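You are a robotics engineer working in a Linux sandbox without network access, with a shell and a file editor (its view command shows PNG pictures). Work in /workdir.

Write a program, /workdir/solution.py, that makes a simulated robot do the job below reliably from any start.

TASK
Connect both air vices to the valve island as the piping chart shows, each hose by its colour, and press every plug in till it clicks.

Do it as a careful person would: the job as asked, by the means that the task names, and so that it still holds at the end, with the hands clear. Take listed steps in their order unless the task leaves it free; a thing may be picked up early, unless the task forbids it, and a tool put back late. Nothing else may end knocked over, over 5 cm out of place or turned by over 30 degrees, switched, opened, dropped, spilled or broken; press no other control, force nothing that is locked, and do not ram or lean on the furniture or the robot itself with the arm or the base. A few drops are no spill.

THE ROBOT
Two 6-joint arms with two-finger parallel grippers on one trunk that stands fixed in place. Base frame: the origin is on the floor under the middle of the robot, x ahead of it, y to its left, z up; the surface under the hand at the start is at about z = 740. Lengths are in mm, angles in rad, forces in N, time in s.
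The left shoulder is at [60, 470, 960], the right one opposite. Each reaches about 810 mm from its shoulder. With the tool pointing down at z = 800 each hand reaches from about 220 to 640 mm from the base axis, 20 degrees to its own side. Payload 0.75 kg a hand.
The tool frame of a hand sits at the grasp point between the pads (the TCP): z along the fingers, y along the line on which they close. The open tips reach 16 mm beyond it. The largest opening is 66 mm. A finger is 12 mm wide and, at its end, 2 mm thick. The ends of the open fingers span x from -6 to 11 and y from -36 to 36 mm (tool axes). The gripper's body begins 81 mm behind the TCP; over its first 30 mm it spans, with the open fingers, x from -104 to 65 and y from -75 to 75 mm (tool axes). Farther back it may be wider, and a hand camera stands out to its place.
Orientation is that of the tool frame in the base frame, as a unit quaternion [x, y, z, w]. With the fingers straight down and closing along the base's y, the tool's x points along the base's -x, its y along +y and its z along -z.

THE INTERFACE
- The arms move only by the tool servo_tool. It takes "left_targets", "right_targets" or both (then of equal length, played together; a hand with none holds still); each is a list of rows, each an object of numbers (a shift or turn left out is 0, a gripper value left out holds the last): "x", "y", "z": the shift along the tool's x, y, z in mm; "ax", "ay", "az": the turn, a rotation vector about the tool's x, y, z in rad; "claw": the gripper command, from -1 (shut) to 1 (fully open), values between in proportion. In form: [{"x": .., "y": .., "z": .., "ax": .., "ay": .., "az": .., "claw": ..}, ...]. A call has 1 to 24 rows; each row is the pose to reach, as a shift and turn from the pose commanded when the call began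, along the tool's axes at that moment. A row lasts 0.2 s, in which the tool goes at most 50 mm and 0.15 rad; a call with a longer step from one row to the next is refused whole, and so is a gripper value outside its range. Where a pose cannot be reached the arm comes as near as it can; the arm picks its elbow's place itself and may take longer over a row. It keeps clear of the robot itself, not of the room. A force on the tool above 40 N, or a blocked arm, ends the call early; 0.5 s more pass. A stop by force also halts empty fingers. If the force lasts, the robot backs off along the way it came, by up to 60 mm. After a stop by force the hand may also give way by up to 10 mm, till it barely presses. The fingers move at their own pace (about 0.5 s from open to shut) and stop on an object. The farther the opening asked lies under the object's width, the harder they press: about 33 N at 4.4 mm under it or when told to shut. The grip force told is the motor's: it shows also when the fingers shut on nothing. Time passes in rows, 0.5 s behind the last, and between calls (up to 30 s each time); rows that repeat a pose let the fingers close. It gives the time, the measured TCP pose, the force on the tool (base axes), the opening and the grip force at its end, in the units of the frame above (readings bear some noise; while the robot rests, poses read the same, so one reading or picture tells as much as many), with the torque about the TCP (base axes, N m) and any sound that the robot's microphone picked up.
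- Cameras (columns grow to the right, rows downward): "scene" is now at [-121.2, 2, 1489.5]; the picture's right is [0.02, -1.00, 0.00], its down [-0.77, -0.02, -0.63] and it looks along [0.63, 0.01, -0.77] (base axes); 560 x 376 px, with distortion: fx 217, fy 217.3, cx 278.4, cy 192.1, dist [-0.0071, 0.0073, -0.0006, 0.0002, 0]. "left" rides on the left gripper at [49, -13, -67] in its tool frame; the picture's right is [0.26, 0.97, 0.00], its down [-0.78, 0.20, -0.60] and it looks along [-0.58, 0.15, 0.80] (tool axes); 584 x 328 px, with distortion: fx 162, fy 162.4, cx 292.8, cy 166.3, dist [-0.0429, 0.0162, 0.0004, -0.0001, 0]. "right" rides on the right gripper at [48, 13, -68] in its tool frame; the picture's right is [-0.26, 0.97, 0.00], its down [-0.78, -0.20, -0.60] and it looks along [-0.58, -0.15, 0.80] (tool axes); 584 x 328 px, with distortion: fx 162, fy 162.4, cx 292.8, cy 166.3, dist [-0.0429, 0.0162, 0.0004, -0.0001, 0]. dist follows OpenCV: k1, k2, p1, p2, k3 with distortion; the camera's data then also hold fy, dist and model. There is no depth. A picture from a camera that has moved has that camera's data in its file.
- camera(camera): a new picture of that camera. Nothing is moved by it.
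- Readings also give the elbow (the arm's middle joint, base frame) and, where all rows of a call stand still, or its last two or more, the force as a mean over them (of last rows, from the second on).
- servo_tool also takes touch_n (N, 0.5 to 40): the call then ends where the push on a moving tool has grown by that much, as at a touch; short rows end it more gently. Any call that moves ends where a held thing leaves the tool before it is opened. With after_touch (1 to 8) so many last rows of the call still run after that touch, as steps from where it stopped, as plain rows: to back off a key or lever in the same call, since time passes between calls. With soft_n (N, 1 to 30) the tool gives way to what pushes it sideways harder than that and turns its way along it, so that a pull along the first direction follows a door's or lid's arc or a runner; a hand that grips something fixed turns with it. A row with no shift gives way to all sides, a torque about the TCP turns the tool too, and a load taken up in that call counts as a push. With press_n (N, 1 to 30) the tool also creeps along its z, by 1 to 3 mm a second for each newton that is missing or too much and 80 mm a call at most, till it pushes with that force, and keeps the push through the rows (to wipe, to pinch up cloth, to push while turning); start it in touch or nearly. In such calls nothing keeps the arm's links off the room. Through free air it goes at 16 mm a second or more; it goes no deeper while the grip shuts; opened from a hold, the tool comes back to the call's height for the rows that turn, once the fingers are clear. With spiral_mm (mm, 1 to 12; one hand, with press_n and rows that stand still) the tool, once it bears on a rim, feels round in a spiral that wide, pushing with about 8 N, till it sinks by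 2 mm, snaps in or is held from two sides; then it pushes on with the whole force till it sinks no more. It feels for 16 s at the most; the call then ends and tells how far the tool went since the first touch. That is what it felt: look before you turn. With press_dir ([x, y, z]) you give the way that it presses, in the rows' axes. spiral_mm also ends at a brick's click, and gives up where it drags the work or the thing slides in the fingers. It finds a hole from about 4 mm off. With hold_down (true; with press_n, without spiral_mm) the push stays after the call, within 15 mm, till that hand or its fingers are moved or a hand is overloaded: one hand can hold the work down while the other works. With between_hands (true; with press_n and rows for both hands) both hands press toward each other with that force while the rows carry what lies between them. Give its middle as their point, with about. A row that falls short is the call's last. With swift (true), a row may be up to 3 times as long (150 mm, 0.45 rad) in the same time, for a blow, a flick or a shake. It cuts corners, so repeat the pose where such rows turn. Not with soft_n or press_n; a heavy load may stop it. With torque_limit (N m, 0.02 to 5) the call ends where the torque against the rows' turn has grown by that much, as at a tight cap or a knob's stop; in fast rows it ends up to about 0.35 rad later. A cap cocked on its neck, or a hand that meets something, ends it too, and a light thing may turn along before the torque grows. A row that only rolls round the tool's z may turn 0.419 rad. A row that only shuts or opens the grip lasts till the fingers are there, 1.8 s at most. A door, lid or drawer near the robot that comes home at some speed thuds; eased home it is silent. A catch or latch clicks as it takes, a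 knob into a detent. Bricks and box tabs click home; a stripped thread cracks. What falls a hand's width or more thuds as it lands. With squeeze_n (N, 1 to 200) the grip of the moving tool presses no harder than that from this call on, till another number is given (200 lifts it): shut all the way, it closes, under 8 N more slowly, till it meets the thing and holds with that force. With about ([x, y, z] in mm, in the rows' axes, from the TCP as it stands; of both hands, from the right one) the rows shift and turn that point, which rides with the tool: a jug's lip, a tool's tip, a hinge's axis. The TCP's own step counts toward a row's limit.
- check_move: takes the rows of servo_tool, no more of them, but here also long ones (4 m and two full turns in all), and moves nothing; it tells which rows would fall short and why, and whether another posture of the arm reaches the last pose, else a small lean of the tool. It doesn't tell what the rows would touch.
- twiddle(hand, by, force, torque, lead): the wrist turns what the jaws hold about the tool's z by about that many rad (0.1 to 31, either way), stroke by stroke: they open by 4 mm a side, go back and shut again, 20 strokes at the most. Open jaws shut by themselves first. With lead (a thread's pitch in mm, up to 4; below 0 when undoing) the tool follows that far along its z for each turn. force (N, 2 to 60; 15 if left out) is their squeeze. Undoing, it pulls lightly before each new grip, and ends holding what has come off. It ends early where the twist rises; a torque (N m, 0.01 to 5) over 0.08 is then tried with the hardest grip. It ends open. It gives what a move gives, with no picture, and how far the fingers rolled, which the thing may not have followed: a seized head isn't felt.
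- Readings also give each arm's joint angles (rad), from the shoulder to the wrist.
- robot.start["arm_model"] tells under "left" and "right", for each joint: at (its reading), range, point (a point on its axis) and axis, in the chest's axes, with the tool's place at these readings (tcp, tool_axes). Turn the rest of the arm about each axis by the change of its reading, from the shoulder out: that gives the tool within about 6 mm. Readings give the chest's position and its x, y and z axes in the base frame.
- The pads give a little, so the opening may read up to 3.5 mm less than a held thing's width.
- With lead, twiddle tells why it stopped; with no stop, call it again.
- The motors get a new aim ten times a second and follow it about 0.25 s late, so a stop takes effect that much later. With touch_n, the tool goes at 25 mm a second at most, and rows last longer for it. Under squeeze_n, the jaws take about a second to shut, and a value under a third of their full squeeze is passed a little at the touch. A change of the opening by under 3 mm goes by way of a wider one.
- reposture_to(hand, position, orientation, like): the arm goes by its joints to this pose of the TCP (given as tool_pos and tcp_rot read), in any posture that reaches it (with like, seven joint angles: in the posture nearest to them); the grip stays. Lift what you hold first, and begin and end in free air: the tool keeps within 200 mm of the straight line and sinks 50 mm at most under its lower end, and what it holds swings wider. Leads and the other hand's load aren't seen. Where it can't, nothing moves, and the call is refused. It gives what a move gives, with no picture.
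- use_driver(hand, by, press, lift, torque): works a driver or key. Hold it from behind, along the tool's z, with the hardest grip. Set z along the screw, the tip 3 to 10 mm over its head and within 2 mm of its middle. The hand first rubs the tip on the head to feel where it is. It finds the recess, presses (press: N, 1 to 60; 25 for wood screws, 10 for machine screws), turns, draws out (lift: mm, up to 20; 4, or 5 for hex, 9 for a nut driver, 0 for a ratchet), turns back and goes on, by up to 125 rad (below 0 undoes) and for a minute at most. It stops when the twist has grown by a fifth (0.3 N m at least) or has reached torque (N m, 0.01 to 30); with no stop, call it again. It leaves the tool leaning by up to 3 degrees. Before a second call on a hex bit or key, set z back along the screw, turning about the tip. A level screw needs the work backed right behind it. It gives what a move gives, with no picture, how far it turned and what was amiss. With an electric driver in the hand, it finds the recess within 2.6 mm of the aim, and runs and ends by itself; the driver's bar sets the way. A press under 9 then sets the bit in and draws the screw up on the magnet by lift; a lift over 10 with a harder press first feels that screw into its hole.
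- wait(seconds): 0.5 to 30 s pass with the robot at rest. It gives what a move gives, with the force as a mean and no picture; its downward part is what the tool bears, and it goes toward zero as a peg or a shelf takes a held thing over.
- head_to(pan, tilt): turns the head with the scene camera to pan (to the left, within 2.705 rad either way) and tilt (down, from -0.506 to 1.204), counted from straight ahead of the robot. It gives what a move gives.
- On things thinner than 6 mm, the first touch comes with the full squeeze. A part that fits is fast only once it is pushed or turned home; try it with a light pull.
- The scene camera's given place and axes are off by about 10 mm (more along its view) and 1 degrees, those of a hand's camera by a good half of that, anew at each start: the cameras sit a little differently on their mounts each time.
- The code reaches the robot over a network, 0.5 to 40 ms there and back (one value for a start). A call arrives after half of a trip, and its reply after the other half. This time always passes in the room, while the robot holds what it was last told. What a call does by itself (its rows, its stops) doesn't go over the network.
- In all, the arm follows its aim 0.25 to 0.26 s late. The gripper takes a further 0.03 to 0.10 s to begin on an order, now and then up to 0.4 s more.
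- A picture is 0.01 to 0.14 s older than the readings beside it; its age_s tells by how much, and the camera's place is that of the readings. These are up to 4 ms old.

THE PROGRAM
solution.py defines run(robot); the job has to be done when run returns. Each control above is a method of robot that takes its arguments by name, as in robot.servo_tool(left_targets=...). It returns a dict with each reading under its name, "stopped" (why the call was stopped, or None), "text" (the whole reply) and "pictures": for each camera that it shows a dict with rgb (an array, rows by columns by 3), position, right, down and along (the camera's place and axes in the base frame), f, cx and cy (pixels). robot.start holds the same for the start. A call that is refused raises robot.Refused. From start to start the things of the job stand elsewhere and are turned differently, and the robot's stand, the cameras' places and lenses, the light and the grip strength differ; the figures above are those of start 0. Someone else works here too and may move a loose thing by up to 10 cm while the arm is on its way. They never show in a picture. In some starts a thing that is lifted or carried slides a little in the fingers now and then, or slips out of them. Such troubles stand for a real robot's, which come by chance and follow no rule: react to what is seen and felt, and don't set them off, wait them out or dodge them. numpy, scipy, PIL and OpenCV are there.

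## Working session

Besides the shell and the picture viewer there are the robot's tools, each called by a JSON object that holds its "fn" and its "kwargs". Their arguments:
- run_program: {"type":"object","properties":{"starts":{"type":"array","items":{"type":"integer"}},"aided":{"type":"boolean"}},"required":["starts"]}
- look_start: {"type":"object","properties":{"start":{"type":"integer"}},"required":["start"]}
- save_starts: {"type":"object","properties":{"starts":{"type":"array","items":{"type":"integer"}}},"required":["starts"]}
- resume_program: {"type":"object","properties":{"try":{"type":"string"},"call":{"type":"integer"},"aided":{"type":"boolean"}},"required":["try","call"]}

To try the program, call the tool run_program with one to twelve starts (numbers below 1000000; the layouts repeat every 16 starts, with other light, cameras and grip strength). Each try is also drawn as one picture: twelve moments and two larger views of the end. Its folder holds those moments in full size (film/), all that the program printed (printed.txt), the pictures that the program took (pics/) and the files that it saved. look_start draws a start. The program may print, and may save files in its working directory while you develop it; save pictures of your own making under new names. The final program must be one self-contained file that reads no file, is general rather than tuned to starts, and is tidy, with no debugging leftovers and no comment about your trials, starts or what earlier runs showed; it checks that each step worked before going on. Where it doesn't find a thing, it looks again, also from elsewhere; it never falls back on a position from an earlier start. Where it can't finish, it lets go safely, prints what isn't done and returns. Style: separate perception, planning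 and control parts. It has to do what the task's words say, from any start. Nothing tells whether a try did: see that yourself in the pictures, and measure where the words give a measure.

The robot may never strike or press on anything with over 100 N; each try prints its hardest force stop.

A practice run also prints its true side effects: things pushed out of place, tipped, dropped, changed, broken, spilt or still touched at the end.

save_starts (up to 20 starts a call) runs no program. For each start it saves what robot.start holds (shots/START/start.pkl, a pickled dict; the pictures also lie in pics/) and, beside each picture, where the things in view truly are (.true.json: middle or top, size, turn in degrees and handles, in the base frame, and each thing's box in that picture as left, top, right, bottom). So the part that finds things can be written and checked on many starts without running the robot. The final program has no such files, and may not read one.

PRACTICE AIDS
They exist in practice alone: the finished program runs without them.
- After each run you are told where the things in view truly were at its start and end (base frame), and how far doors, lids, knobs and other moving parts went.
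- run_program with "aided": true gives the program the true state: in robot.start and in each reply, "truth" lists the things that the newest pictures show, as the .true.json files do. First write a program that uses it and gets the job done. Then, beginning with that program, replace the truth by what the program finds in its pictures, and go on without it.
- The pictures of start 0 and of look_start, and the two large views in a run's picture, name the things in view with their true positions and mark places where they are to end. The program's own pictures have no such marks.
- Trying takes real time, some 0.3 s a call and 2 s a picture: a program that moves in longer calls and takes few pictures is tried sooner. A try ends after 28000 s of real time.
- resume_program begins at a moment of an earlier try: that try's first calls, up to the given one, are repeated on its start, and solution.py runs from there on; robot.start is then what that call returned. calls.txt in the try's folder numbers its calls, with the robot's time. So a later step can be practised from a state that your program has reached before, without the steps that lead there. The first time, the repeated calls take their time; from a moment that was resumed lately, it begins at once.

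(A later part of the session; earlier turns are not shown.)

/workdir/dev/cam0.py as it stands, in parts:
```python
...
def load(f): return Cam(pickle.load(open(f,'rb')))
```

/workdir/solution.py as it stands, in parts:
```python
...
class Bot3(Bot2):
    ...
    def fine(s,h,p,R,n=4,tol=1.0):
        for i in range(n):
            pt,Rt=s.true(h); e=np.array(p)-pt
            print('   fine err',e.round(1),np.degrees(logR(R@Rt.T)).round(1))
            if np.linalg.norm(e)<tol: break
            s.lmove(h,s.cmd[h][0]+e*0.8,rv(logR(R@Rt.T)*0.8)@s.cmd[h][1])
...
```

```bash
mkdir -p /workdir/src && cd /workdir/src && cat > a_geometry.py <<'E'
"""Pipe two air vices to a valve island with four push-in hoses.

The file has five parts: geometry, perception, planning, control and the job itself.
Lengths are in mm, angles in rad, forces in N, and places in the robot's base frame.
"""
import itertools
from dataclasses import dataclass, field

import cv2
import numpy as np
from scipy import ndimage, optimize
from scipy.spatial.transform import Rotation

# ======================================================================================
# Geometry: the robot's build and the make of the parts
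# ======================================================================================

SIDE = {'left': 1.0, 'right': -1.0}
UP = np.array([0.0, 0.0, 1.0])
TABLE_Z = 740.0

SHOULDER = np.array([60.0, 470.0, 960.0])
UPPER_ARM = np.array([59.55, 0.0, 300.0])
FOREARM = 300.0
HAND = 199.7
JOINT_MIN = np.array([-3.05, -1.81, 0.035, -3.05, -1.83, -3.05])
JOINT_MAX = np.array([3.05, 1.22, 3.106, 3.05, 2.199, 3.05])

rad = np.radians


def unit(v):
    v = np.asarray(v, float)
    return v / np.maximum(np.linalg.norm(v, axis=-1, keepdims=True), 1e-12)


def norm(v):
    return np.linalg.norm(v, axis=-1)


def rot_y(a):
    c, s = np.cos(a), np.sin(a)
    return np.array([[c, 0, s], [0, 1, 0], [-s, 0, c]])


def rot_z(a):
    c, s = np.cos(a), np.sin(a)
    return np.array([[c, -s, 0], [s, c, 0], [0, 0, 1]])


def rot(vector):
    return cv2.Rodrigues(np.asarray(vector, float))[0]


def rotvec(matrix):
    return Rotation.from_matrix(matrix).as_rotvec()


def frame(z, x):
    """The axes whose z is `z` and whose x lies nearest to `x`."""
    z = unit(z)
    x = unit(x - z * np.dot(x, z))
    return np.column_stack([x, np.cross(z, x), z])


def arm_chain(hand, q):
    """TCP, tool axes, and a point on and the direction of each joint's axis."""
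    s = SIDE[hand]
    shoulder = SHOULDER * [1, s, 1]
    r1 = rot_z(-s * q[0])
    r2 = r1 @ rot_y(q[1])
    r3 = r2 @ rot_y(q[2])
    r4 = r3 @ rot_z(-s * q[3])
    r5 = r4 @ rot_y(q[4])
    axes = r5 @ rot_z(-s * q[5])
    elbow = shoulder + r2 @ UPPER_ARM
    wrist = elbow + FOREARM * r3[:, 2]
    points = np.array([shoulder, shoulder, elbow, wrist, wrist, wrist])
    directions = np.array([-s * UP, r1[:, 1], r1[:, 1], -s * r3[:, 2], r4[:, 1], -s * r5[:, 2]])
    return wrist + HAND * axes[:, 2], axes, points, directions


def forward(hand, q):
    return arm_chain(hand, q)[:2]


def jacobian(hand, q):
    tcp, _, points, directions = arm_chain(hand, q)
    return np.vstack([np.cross(directions, tcp - points).T, directions.T])


def inverse(hand, tcp, axes):
    """Joint angles for a tool pose with the wrist bent its usual way, or None."""
    s = SIDE[hand]
    w = tcp - HAND * axes[:, 2] - SHOULDER * [1, s, 1]
    upper, span = norm(UPPER_ARM), norm(w)
    if not 120 < span < upper + FOREARM - 1:
        return None
    crank = np.arctan2(UPPER_ARM[0], UPPER_ARM[2])
    q1 = -s * np.arctan2(w[1], w[0])
    q2 = (np.arctan2(np.hypot(w[0], w[1]), w[2]) - crank
          - np.arccos((upper ** 2 + span ** 2 - FOREARM ** 2) / (2 * upper * span)))
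    q3 = np.pi + crank - np.arccos((upper ** 2 + FOREARM ** 2 - span ** 2) / (2 * upper * FOREARM))
    m = (rot_z(-s * q1) @ rot_y(q2 + q3)).T @ axes
    q = np.array([q1, q2, q3, -s * np.arctan2(m[1, 2], m[0, 2]), np.arccos(np.clip(m[2, 2], -1, 1)),
                  -s * np.arctan2(m[2, 1], -m[2, 0])])
    return q if np.all(q > JOINT_MIN) and np.all(q < JOINT_MAX) else None


def viewing_pose(hand, eye, target, ahead):
    """The tool pose whose camera stands at `eye` and sees `target` clear of the fingers."""
    clear_sight = np.array([-0.2, 0.14 * SIDE[hand], 0.97])
    axes = frame(np.subtract(target, eye), -np.asarray(ahead, float)) @ frame(clear_sight, np.array([1.0, 0, 0])).T
    return eye - axes @ [48, -13 * SIDE[hand], -68], axes
E
cat > ../dev/rec.py <<'E'


# ---- development only: records every call
import pickle, time
np.set_printoptions(suppress=True, linewidth=220, precision=2)
class Rec:
    def __init__(s, robot):
        s.r = robot; s.start = robot.start; s.Refused = robot.Refused; s.n = 0; s.last = dict(robot.start); s.calls = 0; s.truth = robot.start.get('truth'); s.tag = ''
    def __getattr__(s, name):
        f = getattr(s.r, name)
        def g(**kw):
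            res = f(**kw); s.calls += 1
            s.last.update({k: v for k, v in res.items() if k not in ('pictures',)})
            if name == 'camera':
                d = dict(res['pictures'][kw['camera']]); d['cam'] = kw['camera']; d['call'] = s.calls; d['tag'] = s.tag
                d['reading'] = {k: v for k, v in s.last.items() if k not in ('pictures', 'text', 'arm_model', 'truth')}; d['truth'] = s.truth = res.get('truth')
                pickle.dump(d, open(f'p{s.n:03d}.pkl', 'wb')); s.n += 1
            return res
        return g
E
cat > ../dev/s1.py <<'E'

VIEWS=[((300,430,1080),(380,350,750),(1,0,0)),((270,300,960),(290,300,748),(1,0,0)),((400,380,950),(530,350,800),(1,0,0.5)),((470,430,940),(520,250,790),(0.3,-1,0.5)),
 ((330,250,890),(540,290,830),(0,0,1)),((470,250,980),(540,230,800),(1,0.4,0)),((380,200,970),(400,260,748),(0,-1,0)),((380,150,900),(540,60,800),(0,0,1)),
 ((450,40,960),(540,-20,800),(1,-0.5,0)),((300,60,960),(320,0,748),(1,-0.3,0)),((380,130,980),(380,60,748),(0.3,1,0)),((350,120,1080),(600,50,830),(0,0,1))]
def surveyq(h):
    m=np.array([1,SIDE[h],1.]); return [inverse(h,*viewing_pose(h,e*m,t*m,a*m)) for e,t,a in VIEWS]
def run(robot):
    robot=Rec(robot); cmd={}
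    def rep(h,q):
        p,R=forward(h,q); robot.reposture_to(hand=h,position=p.tolist(),orientation=Rotation.from_matrix(R).as_quat().tolist(),like=np.insert(q,2,0).tolist()); cmd[h]=q
    def jm(h,q):
        q0=cmd[h]; fine=[forward(h,q0+(q-q0)*f) for f in np.linspace(0,1,21)]
        n=int(np.ceil(20*max(max(norm(a[0]-b[0])/40,norm(rotvec(a[1].T@b[1]))/0.13) for a,b in zip(fine,fine[1:]))))+1
        P=[forward(h,q0+(q-q0)*f) for f in np.linspace(0,1,n+1)[1:]]; P.append(P[-1]); p0,R0=forward(h,q0)
        for k in range(0,len(P),24):
            rows=[dict(zip(['x','y','z','ax','ay','az'],map(float,np.r_[R0.T@(p-p0),rotvec(R0.T@R)]))) for p,R in P[k:k+24]]
            r=robot.servo_tool(**{h+'_targets':rows}); p0,R0=P[k:k+24][-1]
            if r['stopped']: print('STOP',r['stopped'])
        cmd[h]=q
    for h in SIDE: rep(h,surveyq(h)[0])
    robot.head_to(pan=0,tilt=0.9); robot.camera(camera='scene')
    for h in SIDE:
        Q=surveyq(h)
        for q in Q: jm(h,q); robot.camera(camera=h)
        jm(h,Q[0])
E
cd /workdir; cat src/a_geometry.py dev/rec.py dev/s1.py > solution.py; python3 - <<'E'
exec(open('/workdir/solution.py').read())
Q=surveyq('left')
for i,q in enumerate(Q):
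    if q is None: print(i,None); continue
    p,R=forward('left',q); q2=Q[(i+1)%len(Q)]
    path=[forward('left',q+(q2-q)*f) for f in np.linspace(0,1,15)] if q2 is not None else [(p,R)]
    pts=np.array([a+b@c for a,b in path for c in ([0,36,16],[0,-36,16],[-104,0,-90],[65,75,-81],[65,-75,-81])])
    print(i,np.degrees(q).round(),p,pts.min(0),pts.max(0))
E
```

```text
0 [ -4. -13. 116.  22.  78.  -9.] [ 350.06  417.12 1013.48] [253.13 240.49 865.24] [ 455.02  516.4  1114.63]
1 [ 27.   1. 126.  12.  56.  20.] [310.32 303.15 886.1 ] [253.13 240.49 863.93] [ 524.19  467.82 1039.08]
2 [  7.   4. 122.  31.  27. -22.] [475.51 372.81 913.35] [367.89 324.43 885.91] [ 551.51  485.33 1052.14]
3 [ -2.  22.  97.  45.  68. -98.] [495.39 352.92 917.4 ] [305.46 186.47 817.15] [ 551.51  483.6  1052.14]
4 [  50.   10.  138. -108.   47.  150.] [411.39 268.71 901.06] [305.46 186.47 853.76] [ 599.7   367.56 1034.28]
5 [20. 22. 90. 17. 49. 33.] [525.32 258.85 917.08] [318.31  55.17 865.11] [ 599.7   327.66 1013.64]
6 [ 47.  36.  74. -15.  92. -37.] [390.62 188.05 887.29] [318.31  55.17 863.51] [ 573.9   269.98 1071.42]
7 [  43.   20.  113. -139.    4.  148.] [454.6  111.66 892.15] [326.8  -28.53 878.63] [ 604.11  233.01 1089.24]
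8 [44. 48. 46.  6. 61. 15.] [512.83   7.81 914.03] [269.39 -29.3  862.16] [ 579.08  147.86 1034.33]
9 [50. 30. 82. 23. 59. 23.] [339.61  33.78 890.43] [269.39  -3.82 862.16] [ 466.73  271.14 1014.5 ]
10 [ 37.  15. 108.  34.  39.  87.] [386.92 138.89 896.51] [284.01  56.57 875.11] [ 481.32  271.14 1182.6 ]
11 [ 49.  10.  86. -14.  51.  37.] [ 426.69  101.8  1050.26] [282.35  63.65 985.24] [ 508.84  516.4  1182.6 ]
```

```bash
cd /workdir; python3 - <<'E'
import re
s=open('dev/s1.py').read()
a=s.index('VIEWS='); b=s.index('def surveyq')
s=s[:a]+'''VIEWS=[((300,430,1080),(380,350,750),(1,0,0)),((270,300,970),(290,300,748),(1,0,0)),((400,380,950),(530,350,800),(1,0,0.5)),((470,430,950),(520,270,790),(0.5,-1,0.5)),
 ((380,200,980),(400,260,748),(0,-1,0)),((470,250,980),(540,230,800),(1,0.4,0)),((370,190,930),(540,260,800),(0,0,1)),((410,100,940),(540,110,790),(0,0,1)),
 ((450,40,970),(540,-20,800),(1,-0.5,0)),((300,60,970),(320,0,748),(1,-0.3,0)),((380,130,980),(380,60,748),(0.3,1,0)),((350,120,1080),(600,50,830),(0,0,1))]
'''+s[b:]
open('dev/s1.py','w').write(s)
E
cat src/a_geometry.py dev/rec.py dev/s1.py > solution.py; python3 - <<'E'
exec(open('/workdir/solution.py').read())
Q=surveyq('left')
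for i,q in enumerate(Q):
    if q is None: print(i,None); continue
    p,R=forward('left',q); q2=Q[(i+1)%len(Q)]
    path=[forward('left',q+(q2-q)*f) for f in np.linspace(0,1,15)] if q2 is not None else [(p,R)]
    pts=np.array([a+b@c for a,b in path for c in ([0,36,16],[0,-36,16],[-104,0,-90],[65,75,-81],[65,-75,-81])])
    print(i,np.degrees(q).round(),p,pts.min(0),pts.max(0))
E
```

```text
0 [ -4. -13. 116.  22.  78.  -9.] [ 350.06  417.12 1013.48] [253.14 240.49 875.08] [ 454.36  516.4  1114.63]
1 [ 27.  -1. 125.  12.  58.  21.] [310.01 303.15 895.93] [253.14 240.49 871.47] [ 524.19  467.82 1039.08]
2 [  7.   4. 122.  31.  27. -22.] [475.51 372.81 913.35] [370.57 324.43 887.81] [ 550.6   485.55 1049.91]
3 [ -1.  23.  94.  40.  69. -85.] [501.3  357.79 919.95] [318.4   54.64 862.01] [ 544.3   477.99 1049.91]
4 [ 47.  35.  74. -14.  93. -38.] [390.29 187.15 897.38] [318.4   54.64 872.47] [ 599.7   327.66 1013.64]
5 [20. 22. 90. 17. 49. 33.] [525.32 258.85 917.08] [324.48 124.59 873.91] [ 599.7   327.66 1048.57]
6 [ 47.  14. 113. -59.  43. 108.] [444.93 224.26 912.45] [324.48  38.71 885.13] [ 530.96  267.46 1048.57]
7 [ 46.  29.  85. -25.  43.  63.] [485.34 108.96 903.4 ] [388.27 -27.75 885.13] [ 580.8   187.55 1040.76]
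8 [44. 49. 42.  6. 65. 15.] [511.72   8.45 922.11] [269.44 -28.98 872.  ] [ 580.61  148.08 1040.76]
9 [50. 30. 81. 22. 61. 24.] [339.33  34.55 899.98] [269.44  -3.01 871.75] [ 466.75  271.14 1017.12]
10 [ 37.  15. 108.  34.  39.  87.] [386.92 138.89 896.51] [284.01  56.57 875.11] [ 481.32  271.14 1182.6 ]
11 [ 49.  10.  86. -14.  51.  37.] [ 426.69  101.8  1050.26] [282.35  63.65 985.24] [ 508.84  516.4  1182.6 ]
```

{"fn": "run_program", "kwargs": {"starts": [0,1,2,3,4,5,6,7], "aided": true}}

```text
start 0: the program ran to its end; ended at 74 s after 54 calls; force stops 0; side effects: none; picture: runs/011_start0/film.png
truly, at the start (base frame, mm): blue air hose middle [234.0, 114.0, 744.0]; blue hose plug middle [224.0, 327.0, 748.0], turned -145.0 degrees; blue hose plug middle [244.0, -98.0, 748.0], turned -124.0 degrees; yellow air hose middle [296.0, 41.0, 744.0]; yellow hose plug middle [313.0, 253.0, 748.0], turned 3.0 degrees; yellow hose plug middle [279.0, -171.0, 748.0], turned -163.0 degrees; blue air hose middle [343.0, 172.0, 744.0]; blue hose plug middle [304.0, 381.0, 748.0], turned -132.0 degrees; blue hose plug middle [382.0, -38.0, 748.0], turned -117.0 degrees; yellow air hose middle [418.0, -52.0, 744.0]; yellow hose plug middle [424.0, 161.0, 748.0], turned -150.0 degrees; yellow hose plug middle [412.0, -265.0, 748.0], turned -150.0 degrees; piping chart middle [730.0, 90.0, 873.0], turned -98.0 degrees
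truly, at the end (base frame, mm): blue air hose middle [234.0, 114.0, 744.0]; blue hose plug middle [224.0, 327.0, 748.0], turned -145.0 degrees; blue hose plug middle [244.0, -98.0, 748.0], turned -124.0 degrees; yellow air hose middle [296.0, 41.0, 744.0]; yellow hose plug middle [313.0, 253.0, 748.0], turned 3.0 degrees; yellow hose plug middle [279.0, -171.0, 748.0], turned -163.0 degrees; blue air hose middle [343.0, 172.0, 744.0]; blue hose plug middle [304.0, 381.0, 748.0], turned -132.0 degrees; blue hose plug middle [382.0, -38.0, 748.0], turned -117.0 degrees; yellow air hose middle [418.0, -52.0, 744.0]; yellow hose plug middle [424.0, 161.0, 748.0], turned -150.0 degrees; yellow hose plug middle [412.0, -265.0, 748.0], turned -150.0 degrees

start 1: the program ran to its end; ended at 76 s after 54 calls; force stops 0; side effects: none; picture: runs/011_start1/film.png
truly, at the start (base frame, mm): blue air hose middle [285.0, 138.0, 744.0]; blue hose plug middle [309.0, 349.0, 748.0], turned -155.0 degrees; blue hose plug middle [261.0, -74.0, 748.0], turned -133.0 degrees; yellow air hose middle [320.0, -74.0, 744.0]; yellow hose plug middle [296.0, 138.0, 748.0], turned 144.0 degrees; yellow hose plug middle [347.0, -285.0, 748.0], turned 146.0 degrees; blue air hose middle [345.0, 14.0, 746.0]; blue hose plug middle [368.0, 226.0, 748.0], turned 20.0 degrees; blue hose plug middle [299.0, -193.0, 749.0], turned -107.0 degrees; yellow air hose middle [404.0, -52.0, 744.0]; yellow hose plug middle [385.0, 160.0, 748.0], turned -145.0 degrees; yellow hose plug middle [423.0, -265.0, 748.0], turned -143.0 degrees; piping chart middle [763.0, 48.0, 873.0], turned -92.0 degrees
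truly, at the end (base frame, mm): blue air hose middle [285.0, 138.0, 744.0]; blue hose plug middle [309.0, 349.0, 748.0], turned -155.0 degrees; blue hose plug middle [261.0, -74.0, 748.0], turned -133.0 degrees; yellow air hose middle [320.0, -74.0, 744.0]; yellow hose plug middle [296.0, 138.0, 748.0], turned 144.0 degrees; yellow hose plug middle [347.0, -285.0, 748.0], turned 146.0 degrees; blue air hose middle [345.0, 14.0, 746.0]; blue hose plug middle [368.0, 226.0, 748.0], turned 20.0 degrees; blue hose plug middle [299.0, -193.0, 749.0], turned -107.0 degrees; yellow air hose middle [404.0, -52.0, 744.0]; yellow hose plug middle [385.0, 160.0, 748.0], turned -145.0 degrees; yellow hose plug middle [423.0, -265.0, 748.0], turned -143.0 degrees

start 2: the program ran to its end; ended at 74 s after 54 calls; force stops 0; side effects: none; picture: runs/011_start2/film.png
truly, at the start (base frame, mm): blue air hose middle [246.0, -37.0, 744.0]; blue hose plug middle [261.0, 175.0, 748.0], turned -152.0 degrees; blue hose plug middle [230.0, -250.0, 748.0], turned -130.0 degrees; yellow air hose middle [332.0, -3.0, 744.0]; yellow hose plug middle [321.0, 210.0, 748.0], turned 167.0 degrees; yellow hose plug middle [321.0, -214.0, 748.0], turned 42.0 degrees; blue air hose middle [334.0, 68.0, 748.0]; blue hose plug middle [350.0, 278.0, 748.0], turned 1.0 degrees; blue hose plug middle [272.0, -135.0, 749.0], turned 160.0 degrees; yellow air hose middle [401.0, 32.0, 744.0]; yellow hose plug middle [408.0, 245.0, 748.0], turned -151.0 degrees; yellow hose plug middle [395.0, -181.0, 748.0], turned -150.0 degrees; piping chart middle [714.0, -28.0, 873.0], turned -86.0 degrees
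truly, at the end (base frame, mm): blue air hose middle [246.0, -37.0, 744.0]; blue hose plug middle [261.0, 175.0, 748.0], turned -152.0 degrees; blue hose plug middle [230.0, -250.0, 748.0], turned -130.0 degrees; yellow air hose middle [332.0, -3.0, 744.0]; yellow hose plug middle [321.0, 210.0, 748.0], turned 167.0 degrees; yellow hose plug middle [321.0, -214.0, 748.0], turned 42.0 degrees; blue air hose middle [334.0, 68.0, 748.0]; blue hose plug middle [350.0, 278.0, 748.0], turned 1.0 degrees; blue hose plug middle [272.0, -135.0, 749.0], turned 160.0 degrees; yellow air hose middle [401.0, 32.0, 744.0]; yellow hose plug middle [408.0, 245.0, 748.0], turned -151.0 degrees; yellow hose plug middle [395.0, -181.0, 748.0], turned -150.0 degrees

start 3: the program ran to its end; ended at 75 s after 54 calls; force stops 0; side effects: none; picture: runs/011_start3/film.png
truly, at the start (base frame, mm): blue air hose middle [249.0, 70.0, 744.0]; blue hose plug middle [266.0, 282.0, 748.0], turned 164.0 degrees; blue hose plug middle [212.0, -139.0, 748.0], turned -7.0 degrees; yellow air hose middle [273.0, -1.0, 744.0]; yellow hose plug middle [310.0, 209.0, 748.0], turned 180.0 degrees; yellow hose plug middle [239.0, -212.0, 748.0], turned 175.0 degrees; blue air hose middle [423.0, 57.0, 745.0]; blue hose plug middle [427.0, 269.0, 748.0], turned 177.0 degrees; blue hose plug middle [379.0, -149.0, 749.0], turned -108.0 degrees; yellow air hose middle [391.0, 8.0, 744.0]; yellow hose plug middle [387.0, 220.0, 748.0], turned 87.0 degrees; yellow hose plug middle [400.0, -205.0, 748.0], turned 169.0 degrees
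truly, at the end (base frame, mm): blue air hose middle [249.0, 70.0, 744.0]; blue hose plug middle [266.0, 282.0, 748.0], turned 164.0 degrees; yellow air hose middle [273.0, -1.0, 744.0]; yellow hose plug middle [310.0, 209.0, 748.0], turned 180.0 degrees; yellow hose plug middle [239.0, -212.0, 748.0], turned 175.0 degrees; blue air hose middle [423.0, 57.0, 745.0]; blue hose plug middle [427.0, 269.0, 748.0], turned 177.0 degrees; blue hose plug middle [379.0, -149.0, 749.0], turned -108.0 degrees; yellow air hose middle [391.0, 8.0, 744.0]; yellow hose plug middle [387.0, 220.0, 748.0], turned 87.0 degrees; yellow hose plug middle [400.0, -205.0, 748.0], turned 169.0 degrees

start 4: the program ran to its end; ended at 74 s after 54 calls; force stops 0; side effects: none; picture: runs/011_start4/film.png
truly, at the start (base frame, mm): blue air hose middle [297.0, 192.0, 744.0]; blue hose plug middle [300.0, 405.0, 748.0], turned -153.0 degrees; blue hose plug middle [292.0, -21.0, 748.0], turned -131.0 degrees; yellow air hose middle [259.0, 105.0, 744.0]; yellow hose plug middle [274.0, 317.0, 748.0], turned 163.0 degrees; yellow hose plug middle [234.0, -107.0, 748.0], turned 165.0 degrees; blue air hose middle [334.0, 56.0, 744.0]; blue hose plug middle [360.0, 267.0, 748.0], turned -155.0 degrees; blue hose plug middle [307.0, -156.0, 748.0], turned -133.0 degrees; yellow air hose middle [414.0, 95.0, 744.0]; yellow hose plug middle [401.0, 307.0, 748.0], turned -145.0 degrees; yellow hose plug middle [427.0, -118.0, 748.0], turned -144.0 degrees; piping chart middle [712.0, 179.0, 873.0], turned -87.0 degrees
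truly, at the end (base frame, mm): blue air hose middle [297.0, 192.0, 744.0]; blue hose plug middle [300.0, 405.0, 748.0], turned -153.0 degrees; blue hose plug middle [292.0, -21.0, 748.0], turned -131.0 degrees; yellow air hose middle [259.0, 105.0, 744.0]; yellow hose plug middle [274.0, 317.0, 748.0], turned 163.0 degrees; yellow hose plug middle [234.0, -107.0, 748.0], turned 165.0 degrees; blue air hose middle [334.0, 56.0, 744.0]; blue hose plug middle [360.0, 267.0, 748.0], turned -155.0 degrees; blue hose plug middle [307.0, -156.0, 748.0], turned -133.0 degrees; yellow air hose middle [414.0, 95.0, 744.0]; yellow hose plug middle [401.0, 307.0, 748.0], turned -145.0 degrees; yellow hose plug middle [427.0, -118.0, 748.0], turned -144.0 degrees

start 5: the program ran to its end; ended at 76 s after 54 calls; force stops 0; side effects: none; picture: runs/011_start5/film.png
truly, at the start (base frame, mm): blue air hose middle [223.0, 19.0, 744.0]; blue hose plug middle [222.0, 232.0, 748.0], turned -148.0 degrees; blue hose plug middle [224.0, -194.0, 748.0], turned -126.0 degrees; yellow air hose middle [330.0, -56.0, 744.0]; yellow hose plug middle [316.0, 157.0, 748.0], turned -145.0 degrees; yellow hose plug middle [344.0, -269.0, 748.0], turned -144.0 degrees; blue air hose middle [357.0, 76.0, 744.0]; blue hose plug middle [342.0, 288.0, 748.0], turned -144.0 degrees; blue hose plug middle [372.0, -137.0, 748.0], turned -122.0 degrees; yellow air hose middle [414.0, 3.0, 744.0]; yellow hose plug middle [425.0, 216.0, 748.0], turned -152.0 degrees; yellow hose plug middle [403.0, -210.0, 748.0], turned -151.0 degrees
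truly, at the end (base frame, mm): blue air hose middle [223.0, 19.0, 744.0]; blue hose plug middle [222.0, 232.0, 748.0], turned -148.0 degrees; blue hose plug middle [224.0, -194.0, 748.0], turned -126.0 degrees; yellow air hose middle [330.0, -56.0, 744.0]; yellow hose plug middle [316.0, 157.0, 748.0], turned -145.0 degrees; yellow hose plug middle [344.0, -269.0, 748.0], turned -144.0 degrees; blue air hose middle [357.0, 76.0, 744.0]; blue hose plug middle [342.0, 288.0, 748.0], turned -144.0 degrees; blue hose plug middle [372.0, -137.0, 748.0], turned -122.0 degrees; yellow air hose middle [414.0, 3.0, 744.0]; yellow hose plug middle [425.0, 216.0, 748.0], turned -152.0 degrees; yellow hose plug middle [403.0, -210.0, 748.0], turned -151.0 degrees

start 6: the program ran to its end; ended at 74 s after 54 calls; force stops 0; side effects: none; picture: runs/011_start6/film.png
truly, at the start (base frame, mm): blue air hose middle [299.0, 170.0, 744.0]; blue hose plug middle [286.0, 382.0, 748.0], turned -145.0 degrees; blue hose plug middle [310.0, -43.0, 748.0], turned -123.0 degrees; yellow air hose middle [332.0, 47.0, 744.0]; yellow hose plug middle [346.0, 259.0, 748.0], turned -153.0 degrees; yellow hose plug middle [319.0, -166.0, 748.0], turned -152.0 degrees; blue air hose middle [451.0, 210.0, 748.0]; blue hose plug middle [465.0, 422.0, 748.0], turned -180.0 degrees; blue hose plug middle [422.0, -1.0, 748.0], turned -14.0 degrees; yellow air hose middle [417.0, 78.0, 744.0]; yellow hose plug middle [373.0, 287.0, 748.0], turned 177.0 degrees; yellow hose plug middle [445.0, -132.0, 748.0], turned 128.0 degrees
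truly, at the end (base frame, mm): blue air hose middle [299.0, 170.0, 744.0]; blue hose plug middle [286.0, 382.0, 748.0], turned -145.0 degrees; blue hose plug middle [310.0, -43.0, 748.0], turned -123.0 degrees; yellow air hose middle [332.0, 47.0, 744.0]; yellow hose plug middle [346.0, 259.0, 748.0], turned -153.0 degrees; yellow hose plug middle [319.0, -166.0, 748.0], turned -152.0 degrees; blue air hose middle [451.0, 210.0, 748.0]; blue hose plug middle [465.0, 422.0, 748.0], turned -180.0 degrees; blue hose plug middle [422.0, -1.0, 748.0], turned -14.0 degrees; yellow air hose middle [417.0, 78.0, 744.0]; yellow hose plug middle [373.0, 287.0, 748.0], turned 177.0 degrees; yellow hose plug middle [445.0, -132.0, 748.0], turned 128.0 degrees

start 7: the program ran to its end; ended at 74 s after 54 calls; force stops 0; side effects: none; picture: runs/011_start7/film.png
truly, at the start (base frame, mm): blue air hose middle [303.0, 119.0, 746.0]; blue hose plug middle [322.0, 328.0, 748.0], turned -175.0 degrees; blue hose plug middle [216.0, -69.0, 749.0], turned -127.0 degrees; yellow air hose middle [272.0, 44.0, 744.0]; yellow hose plug middle [239.0, 254.0, 748.0], turned -145.0 degrees; yellow hose plug middle [299.0, -167.0, 748.0], turned -130.0 degrees; blue air hose middle [374.0, 112.0, 744.0]; blue hose plug middle [388.0, 325.0, 748.0], turned -152.0 degrees; blue hose plug middle [361.0, -100.0, 748.0], turned -130.0 degrees; yellow air hose middle [401.0, -86.0, 744.0]; yellow hose plug middle [428.0, 125.0, 748.0], turned -156.0 degrees; yellow hose plug middle [373.0, -298.0, 748.0], turned -155.0 degrees; piping chart middle [718.0, -102.0, 873.0], turned -91.0 degrees
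truly, at the end (base frame, mm): blue air hose middle [303.0, 119.0, 746.0]; blue hose plug middle [322.0, 328.0, 748.0], turned -175.0 degrees; blue hose plug middle [216.0, -69.0, 749.0], turned -127.0 degrees; yellow air hose middle [272.0, 44.0, 744.0]; yellow hose plug middle [239.0, 254.0, 748.0], turned -145.0 degrees; yellow hose plug middle [299.0, -167.0, 748.0], turned -130.0 degrees; blue air hose middle [374.0, 112.0, 744.0]; blue hose plug middle [388.0, 325.0, 748.0], turned -152.0 degrees; blue hose plug middle [361.0, -100.0, 748.0], turned -130.0 degrees; yellow air hose middle [401.0, -86.0, 744.0]; yellow hose plug middle [428.0, 125.0, 748.0], turned -156.0 degrees; yellow hose plug middle [373.0, -298.0, 748.0], turned -155.0 degrees
```

{"fn": "run_program", "kwargs": {"starts": [8,9,10,11,12,13,14,15], "aided": true}}

```text
start 8: the program ran to its end; ended at 75 s after 54 calls; force stops 0; side effects: none; picture: runs/012_start8/film.png
truly, at the start (base frame, mm): blue air hose middle [346.0, 218.0, 744.0]; blue hose plug middle [361.0, 431.0, 748.0], turned -152.0 degrees; blue hose plug middle [331.0, 6.0, 748.0], turned -130.0 degrees; yellow air hose middle [379.0, -59.0, 744.0]; yellow hose plug middle [376.0, 153.0, 748.0], turned -148.0 degrees; yellow hose plug middle [382.0, -273.0, 748.0], turned -147.0 degrees; blue air hose middle [462.0, 171.0, 744.0]; blue hose plug middle [442.0, 383.0, 748.0], turned 129.0 degrees; blue hose plug middle [481.0, -41.0, 748.0], turned -166.0 degrees; yellow air hose middle [441.0, -61.0, 744.0]; yellow hose plug middle [432.0, 152.0, 748.0], turned -174.0 degrees; yellow hose plug middle [437.0, -274.0, 748.0], turned 168.0 degrees
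truly, at the end (base frame, mm): blue air hose middle [346.0, 218.0, 744.0]; blue hose plug middle [361.0, 431.0, 748.0], turned -152.0 degrees; blue hose plug middle [331.0, 6.0, 748.0], turned -130.0 degrees; yellow air hose middle [379.0, -59.0, 744.0]; yellow hose plug middle [376.0, 153.0, 748.0], turned -148.0 degrees; yellow hose plug middle [382.0, -273.0, 748.0], turned -147.0 degrees; blue air hose middle [462.0, 171.0, 744.0]; blue hose plug middle [442.0, 383.0, 748.0], turned 129.0 degrees; blue hose plug middle [481.0, -41.0, 748.0], turned -166.0 degrees; yellow air hose middle [441.0, -61.0, 744.0]; yellow hose plug middle [432.0, 152.0, 748.0], turned -174.0 degrees; yellow hose plug middle [437.0, -274.0, 748.0], turned 168.0 degrees

start 9: the program ran to its end; ended at 75 s after 54 calls; force stops 0; side effects: none; picture: runs/012_start9/film.png
truly, at the start (base frame, mm): blue air hose middle [311.0, 130.0, 744.0]; blue hose plug middle [345.0, 340.0, 748.0], turned -158.0 degrees; blue hose plug middle [276.0, -80.0, 748.0], turned -136.0 degrees; yellow air hose middle [391.0, -140.0, 744.0]; yellow hose plug middle [362.0, 71.0, 748.0], turned -141.0 degrees; yellow hose plug middle [419.0, -351.0, 748.0], turned -140.0 degrees; blue air hose middle [432.0, 87.0, 744.0]; blue hose plug middle [445.0, 300.0, 748.0], turned 112.0 degrees; blue hose plug middle [424.0, -126.0, 748.0], turned 121.0 degrees; yellow air hose middle [454.0, -33.0, 744.0]; yellow hose plug middle [448.0, 180.0, 748.0], turned 150.0 degrees; yellow hose plug middle [456.0, -247.0, 748.0], turned 156.0 degrees
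truly, at the end (base frame, mm): blue air hose middle [311.0, 130.0, 744.0]; blue hose plug middle [345.0, 340.0, 748.0], turned -158.0 degrees; blue hose plug middle [276.0, -80.0, 748.0], turned -136.0 degrees; yellow air hose middle [391.0, -140.0, 744.0]; yellow hose plug middle [362.0, 71.0, 748.0], turned -141.0 degrees; yellow hose plug middle [419.0, -351.0, 748.0], turned -140.0 degrees; blue air hose middle [432.0, 87.0, 744.0]; blue hose plug middle [445.0, 300.0, 748.0], turned 112.0 degrees; blue hose plug middle [424.0, -126.0, 748.0], turned 121.0 degrees; yellow air hose middle [454.0, -33.0, 744.0]; yellow hose plug middle [448.0, 180.0, 748.0], turned 150.0 degrees; yellow hose plug middle [456.0, -247.0, 748.0], turned 156.0 degrees

start 10: the program ran to its end; ended at 76 s after 54 calls; force stops 0; side effects: none; picture: runs/012_start10/film.png
truly, at the start (base frame, mm): blue air hose middle [327.0, 118.0, 744.0]; blue hose plug middle [359.0, 329.0, 748.0], turned -156.0 degrees; blue hose plug middle [294.0, -92.0, 748.0], turned -136.0 degrees; yellow air hose middle [332.0, 20.0, 744.0]; yellow hose plug middle [365.0, 231.0, 748.0], turned 82.0 degrees; yellow hose plug middle [300.0, -191.0, 748.0], turned 160.0 degrees; blue air hose middle [415.0, 144.0, 744.0]; blue hose plug middle [459.0, 350.0, 748.0], turned -56.0 degrees; blue hose plug middle [414.0, -68.0, 748.0], turned -157.0 degrees; yellow air hose middle [424.0, 64.0, 747.0]; yellow hose plug middle [315.0, 246.0, 749.0], turned -53.0 degrees; yellow hose plug middle [493.0, -135.0, 748.0], turned 32.0 degrees
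truly, at the end (base frame, mm): blue air hose middle [327.0, 118.0, 744.0]; blue hose plug middle [359.0, 329.0, 748.0], turned -156.0 degrees; blue hose plug middle [294.0, -92.0, 748.0], turned -136.0 degrees; yellow air hose middle [332.0, 20.0, 744.0]; yellow hose plug middle [365.0, 231.0, 748.0], turned 82.0 degrees; yellow hose plug middle [300.0, -191.0, 748.0], turned 160.0 degrees; blue air hose middle [415.0, 144.0, 744.0]; blue hose plug middle [459.0, 350.0, 748.0], turned -56.0 degrees; blue hose plug middle [414.0, -68.0, 748.0], turned -157.0 degrees; yellow air hose middle [424.0, 64.0, 747.0]; yellow hose plug middle [315.0, 246.0, 749.0], turned -53.0 degrees; yellow hose plug middle [493.0, -135.0, 748.0], turned 32.0 degrees

start 11: the program ran to its end; ended at 76 s after 54 calls; force stops 0; side effects: none; picture: runs/012_start11/film.png
truly, at the start (base frame, mm): blue air hose middle [262.0, 28.0, 744.0]; blue hose plug middle [281.0, 240.0, 748.0], turned -154.0 degrees; blue hose plug middle [242.0, -184.0, 748.0], turned -132.0 degrees; yellow air hose middle [323.0, -186.0, 744.0]; yellow hose plug middle [331.0, 27.0, 748.0], turned -151.0 degrees; yellow hose plug middle [315.0, -399.0, 748.0], turned -150.0 degrees; blue air hose middle [390.0, -32.0, 744.0]; blue hose plug middle [390.0, 181.0, 748.0], turned -148.0 degrees; blue hose plug middle [388.0, -245.0, 748.0], turned -127.0 degrees; yellow air hose middle [419.0, -155.0, 744.0]; yellow hose plug middle [409.0, 57.0, 748.0], turned -146.0 degrees; yellow hose plug middle [428.0, -368.0, 748.0], turned -146.0 degrees; piping chart middle [729.0, -131.0, 873.0], turned -94.0 degrees
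truly, at the end (base frame, mm): blue air hose middle [262.0, 28.0, 744.0]; blue hose plug middle [281.0, 240.0, 748.0], turned -154.0 degrees; blue hose plug middle [242.0, -184.0, 748.0], turned -132.0 degrees; yellow air hose middle [323.0, -186.0, 744.0]; yellow hose plug middle [331.0, 27.0, 748.0], turned -151.0 degrees; yellow hose plug middle [315.0, -399.0, 748.0], turned -150.0 degrees; blue air hose middle [390.0, -32.0, 744.0]; blue hose plug middle [390.0, 181.0, 748.0], turned -148.0 degrees; blue hose plug middle [388.0, -245.0, 748.0], turned -127.0 degrees; yellow air hose middle [419.0, -155.0, 744.0]; yellow hose plug middle [409.0, 57.0, 748.0], turned -146.0 degrees; yellow hose plug middle [428.0, -368.0, 748.0], turned -146.0 degrees

start 12: the program ran to its end; ended at 75 s after 54 calls; force stops 0; side effects: none; picture: runs/012_start12/film.png
truly, at the start (base frame, mm): blue air hose middle [247.0, 52.0, 744.0]; blue hose plug middle [261.0, 264.0, 748.0], turned -152.0 degrees; blue hose plug middle [232.0, -161.0, 748.0], turned -130.0 degrees; yellow air hose middle [348.0, -34.0, 744.0]; yellow hose plug middle [324.0, 177.0, 748.0], turned -167.0 degrees; yellow hose plug middle [372.0, -246.0, 748.0], turned 175.0 degrees; blue air hose middle [354.0, 49.0, 744.0]; blue hose plug middle [333.0, 261.0, 748.0], turned -170.0 degrees; blue hose plug middle [375.0, -163.0, 748.0], turned 174.0 degrees; yellow air hose middle [411.0, -43.0, 744.0]; yellow hose plug middle [404.0, 170.0, 748.0], turned -147.0 degrees; yellow hose plug middle [419.0, -256.0, 748.0], turned -146.0 degrees; piping chart middle [701.0, -110.0, 873.0], turned -94.0 degrees
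truly, at the end (base frame, mm): blue air hose middle [247.0, 52.0, 744.0]; blue hose plug middle [261.0, 264.0, 748.0], turned -152.0 degrees; blue hose plug middle [232.0, -161.0, 748.0], turned -130.0 degrees; yellow air hose middle [348.0, -34.0, 744.0]; yellow hose plug middle [324.0, 177.0, 748.0], turned -167.0 degrees; yellow hose plug middle [372.0, -246.0, 748.0], turned 175.0 degrees; blue air hose middle [354.0, 49.0, 744.0]; blue hose plug middle [333.0, 261.0, 748.0], turned -170.0 degrees; blue hose plug middle [375.0, -163.0, 748.0], turned 174.0 degrees; yellow air hose middle [411.0, -43.0, 744.0]; yellow hose plug middle [404.0, 170.0, 748.0], turned -147.0 degrees; yellow hose plug middle [419.0, -256.0, 748.0], turned -146.0 degrees

start 13: the program ran to its end; ended at 74 s after 54 calls; force stops 0; side effects: none; picture: runs/012_start13/film.png
truly, at the start (base frame, mm): blue air hose middle [285.0, 82.0, 744.0]; blue hose plug middle [305.0, 294.0, 748.0], turned 150.0 degrees; blue hose plug middle [262.0, -130.0, 748.0], turned 39.0 degrees; yellow air hose middle [363.0, 85.0, 744.0]; yellow hose plug middle [403.0, 293.0, 748.0], turned 166.0 degrees; yellow hose plug middle [288.0, -113.0, 748.0], turned -5.0 degrees; blue air hose middle [338.0, -25.0, 746.0]; blue hose plug middle [322.0, 187.0, 748.0], turned 167.0 degrees; blue hose plug middle [350.0, -238.0, 748.0], turned 20.0 degrees; yellow air hose middle [408.0, -17.0, 744.0]; yellow hose plug middle [417.0, 196.0, 748.0], turned -151.0 degrees; yellow hose plug middle [400.0, -230.0, 748.0], turned -150.0 degrees
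truly, at the end (base frame, mm): blue air hose middle [285.0, 82.0, 744.0]; blue hose plug middle [305.0, 294.0, 748.0], turned 150.0 degrees; blue hose plug middle [262.0, -130.0, 748.0], turned 39.0 degrees; yellow air hose middle [363.0, 85.0, 744.0]; yellow hose plug middle [403.0, 293.0, 748.0], turned 166.0 degrees; yellow hose plug middle [288.0, -113.0, 748.0], turned -5.0 degrees; blue air hose middle [338.0, -25.0, 746.0]; blue hose plug middle [322.0, 187.0, 748.0], turned 167.0 degrees; blue hose plug middle [350.0, -238.0, 748.0], turned 20.0 degrees; yellow air hose middle [408.0, -17.0, 744.0]; yellow hose plug middle [417.0, 196.0, 748.0], turned -151.0 degrees; yellow hose plug middle [400.0, -230.0, 748.0], turned -150.0 degrees

start 14: the program ran to its end; ended at 74 s after 54 calls; force stops 0; side effects: none; picture: runs/012_start14/film.png
truly, at the start (base frame, mm): blue air hose middle [324.0, 143.0, 744.0]; blue hose plug middle [321.0, 356.0, 748.0], turned -148.0 degrees; blue hose plug middle [326.0, -70.0, 748.0], turned -126.0 degrees; yellow air hose middle [345.0, -10.0, 744.0]; yellow hose plug middle [357.0, 203.0, 748.0], turned -152.0 degrees; yellow hose plug middle [334.0, -222.0, 748.0], turned -151.0 degrees; blue air hose middle [406.0, 143.0, 744.0]; blue hose plug middle [403.0, 356.0, 748.0], turned -147.0 degrees; blue hose plug middle [410.0, -70.0, 748.0], turned -125.0 degrees; yellow air hose middle [451.0, 44.0, 744.0]; yellow hose plug middle [457.0, 257.0, 748.0], turned -150.0 degrees; yellow hose plug middle [446.0, -169.0, 748.0], turned -149.0 degrees; piping chart middle [795.0, 108.0, 873.0], turned -93.0 degrees
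truly, at the end (base frame, mm): blue air hose middle [324.0, 143.0, 744.0]; blue hose plug middle [321.0, 356.0, 748.0], turned -148.0 degrees; blue hose plug middle [326.0, -70.0, 748.0], turned -126.0 degrees; yellow air hose middle [345.0, -10.0, 744.0]; yellow hose plug middle [357.0, 203.0, 748.0], turned -152.0 degrees; yellow hose plug middle [334.0, -222.0, 748.0], turned -151.0 degrees; blue air hose middle [406.0, 143.0, 744.0]; blue hose plug middle [403.0, 356.0, 748.0], turned -147.0 degrees; blue hose plug middle [410.0, -70.0, 748.0], turned -125.0 degrees; yellow air hose middle [451.0, 44.0, 744.0]; yellow hose plug middle [457.0, 257.0, 748.0], turned -150.0 degrees; yellow hose plug middle [446.0, -169.0, 748.0], turned -149.0 degrees

start 15: the program ran to its end; ended at 75 s after 54 calls; force stops 0; side effects: none; picture: runs/012_start15/film.png
truly, at the start (base frame, mm): blue air hose middle [336.0, 228.0, 744.0]; blue hose plug middle [385.0, 436.0, 748.0], turned 155.0 degrees; blue hose plug middle [276.0, 24.0, 748.0], turned 156.0 degrees; yellow air hose middle [326.0, -7.0, 745.0]; yellow hose plug middle [307.0, 205.0, 749.0], turned -80.0 degrees; yellow hose plug middle [326.0, -220.0, 748.0], turned -179.0 degrees; blue air hose middle [355.0, 74.0, 746.0]; blue hose plug middle [326.0, 286.0, 749.0], turned -81.0 degrees; blue hose plug middle [372.0, -138.0, 748.0], turned 148.0 degrees; yellow air hose middle [417.0, 151.0, 744.0]; yellow hose plug middle [427.0, 363.0, 748.0], turned 164.0 degrees; yellow hose plug middle [426.0, -62.0, 748.0], turned -177.0 degrees
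truly, at the end (base frame, mm): blue air hose middle [336.0, 228.0, 744.0]; blue hose plug middle [385.0, 436.0, 748.0], turned 155.0 degrees; blue hose plug middle [276.0, 24.0, 748.0], turned 156.0 degrees; yellow air hose middle [326.0, -7.0, 745.0]; yellow hose plug middle [307.0, 205.0, 749.0], turned -80.0 degrees; yellow hose plug middle [326.0, -220.0, 748.0], turned -179.0 degrees; blue air hose middle [355.0, 74.0, 746.0]; blue hose plug middle [326.0, 286.0, 749.0], turned -81.0 degrees; blue hose plug middle [372.0, -138.0, 748.0], turned 148.0 degrees; yellow air hose middle [417.0, 151.0, 744.0]; yellow hose plug middle [427.0, 363.0, 748.0], turned 164.0 degrees; yellow hose plug middle [426.0, -62.0, 748.0], turned -177.0 degrees
```

```bash
cd /workdir; ls runs | tail -20; ls runs/011_start0 | head -40
```

```text
007_start2
008_start2
009_start2
010_start2
011_start0
011_start1
011_start2
011_start3
011_start4
011_start5
011_start6
011_start7
012_start10
012_start11
012_start12
012_start13
012_start14
012_start15
012_start8
012_start9
calls.txt
film
film.png
p000.pkl
p001.pkl
p002.pkl
p003.pkl
p004.pkl
p005.pkl
p006.pkl
p007.pkl
p008.pkl
p009.pkl
p010.pkl
p011.pkl
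p012.pkl
p013.pkl
p014.pkl
p015.pkl
p016.pkl
p017.pkl
p018.pkl
p019.pkl
p020.pkl
p021.pkl
p022.pkl
p023.pkl
p024.pkl
pics
printed.txt
solution.py
```

```bash
cd /workdir; ls runs/011_start0/pics | head -8; cat > dev/dv.py <<'E'
import glob,pickle,sys,time,os
import numpy as np,cv2
np.set_printoptions(suppress=True,linewidth=220,precision=2)
def rundir(st): return glob.glob(f'/workdir/runs/01[12]_start{st}')[0]
def pk(d,i): return pickle.load(open(f'{d}/p{i:03d}.pkl','rb'))
def allpk(d): return [pickle.load(open(f,'rb')) for f in sorted(glob.glob(d+'/p[0-9][0-9][0-9].pkl'))]
def mont(ims,cols,sc=1,out='/workdir/v/a.png',names=None):
    ims=[cv2.resize(np.ascontiguousarray(i if i.ndim==3 else np.dstack([i]*3)),None,fx=sc,fy=sc,interpolation=cv2.INTER_CUBIC if sc>=1 else cv2.INTER_AREA) for i in ims]
    H=max(i.shape[0] for i in ims); W=max(i.shape[1] for i in ims); g=np.zeros(((len(ims)+cols-1)//cols*H,cols*W,3),np.uint8)
    for k,i in enumerate(ims):
        cv2.putText(i,str(names[k] if names else k),(3,12),0,0.45,(0,255,0),1); g[k//cols*H:k//cols*H+i.shape[0],k%cols*W:k%cols*W+i.shape[1]]=i
    cv2.imwrite(out,g[:,:,::-1])
E
python3 - <<'E'
exec(open('dev/dv.py').read())
ims=[]
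for s in range(16):
    d=pk(rundir(s),0); b=[t for t in d['truth'] if 'chart' in t['name']]
    if b: x0,y0,x1,y1=b[0]['box']; print(s,b[0]['centre'],b[0]['yaw']); 
    else: x0,y0,x1,y1=200,40,360,170
    cx,cy=(x0+x1)//2,(y0+y1)//2; cy=max(cy,60)
    ims.append(d['rgb'][cy-60:cy+110,cx-125:cx+125])
mont(ims,4,1.9)
E
```

```text
000_left.json
000_left.png
000_right.json
000_right.png
000_scene.json
000_scene.png
004_scene.json
004_scene.png
```

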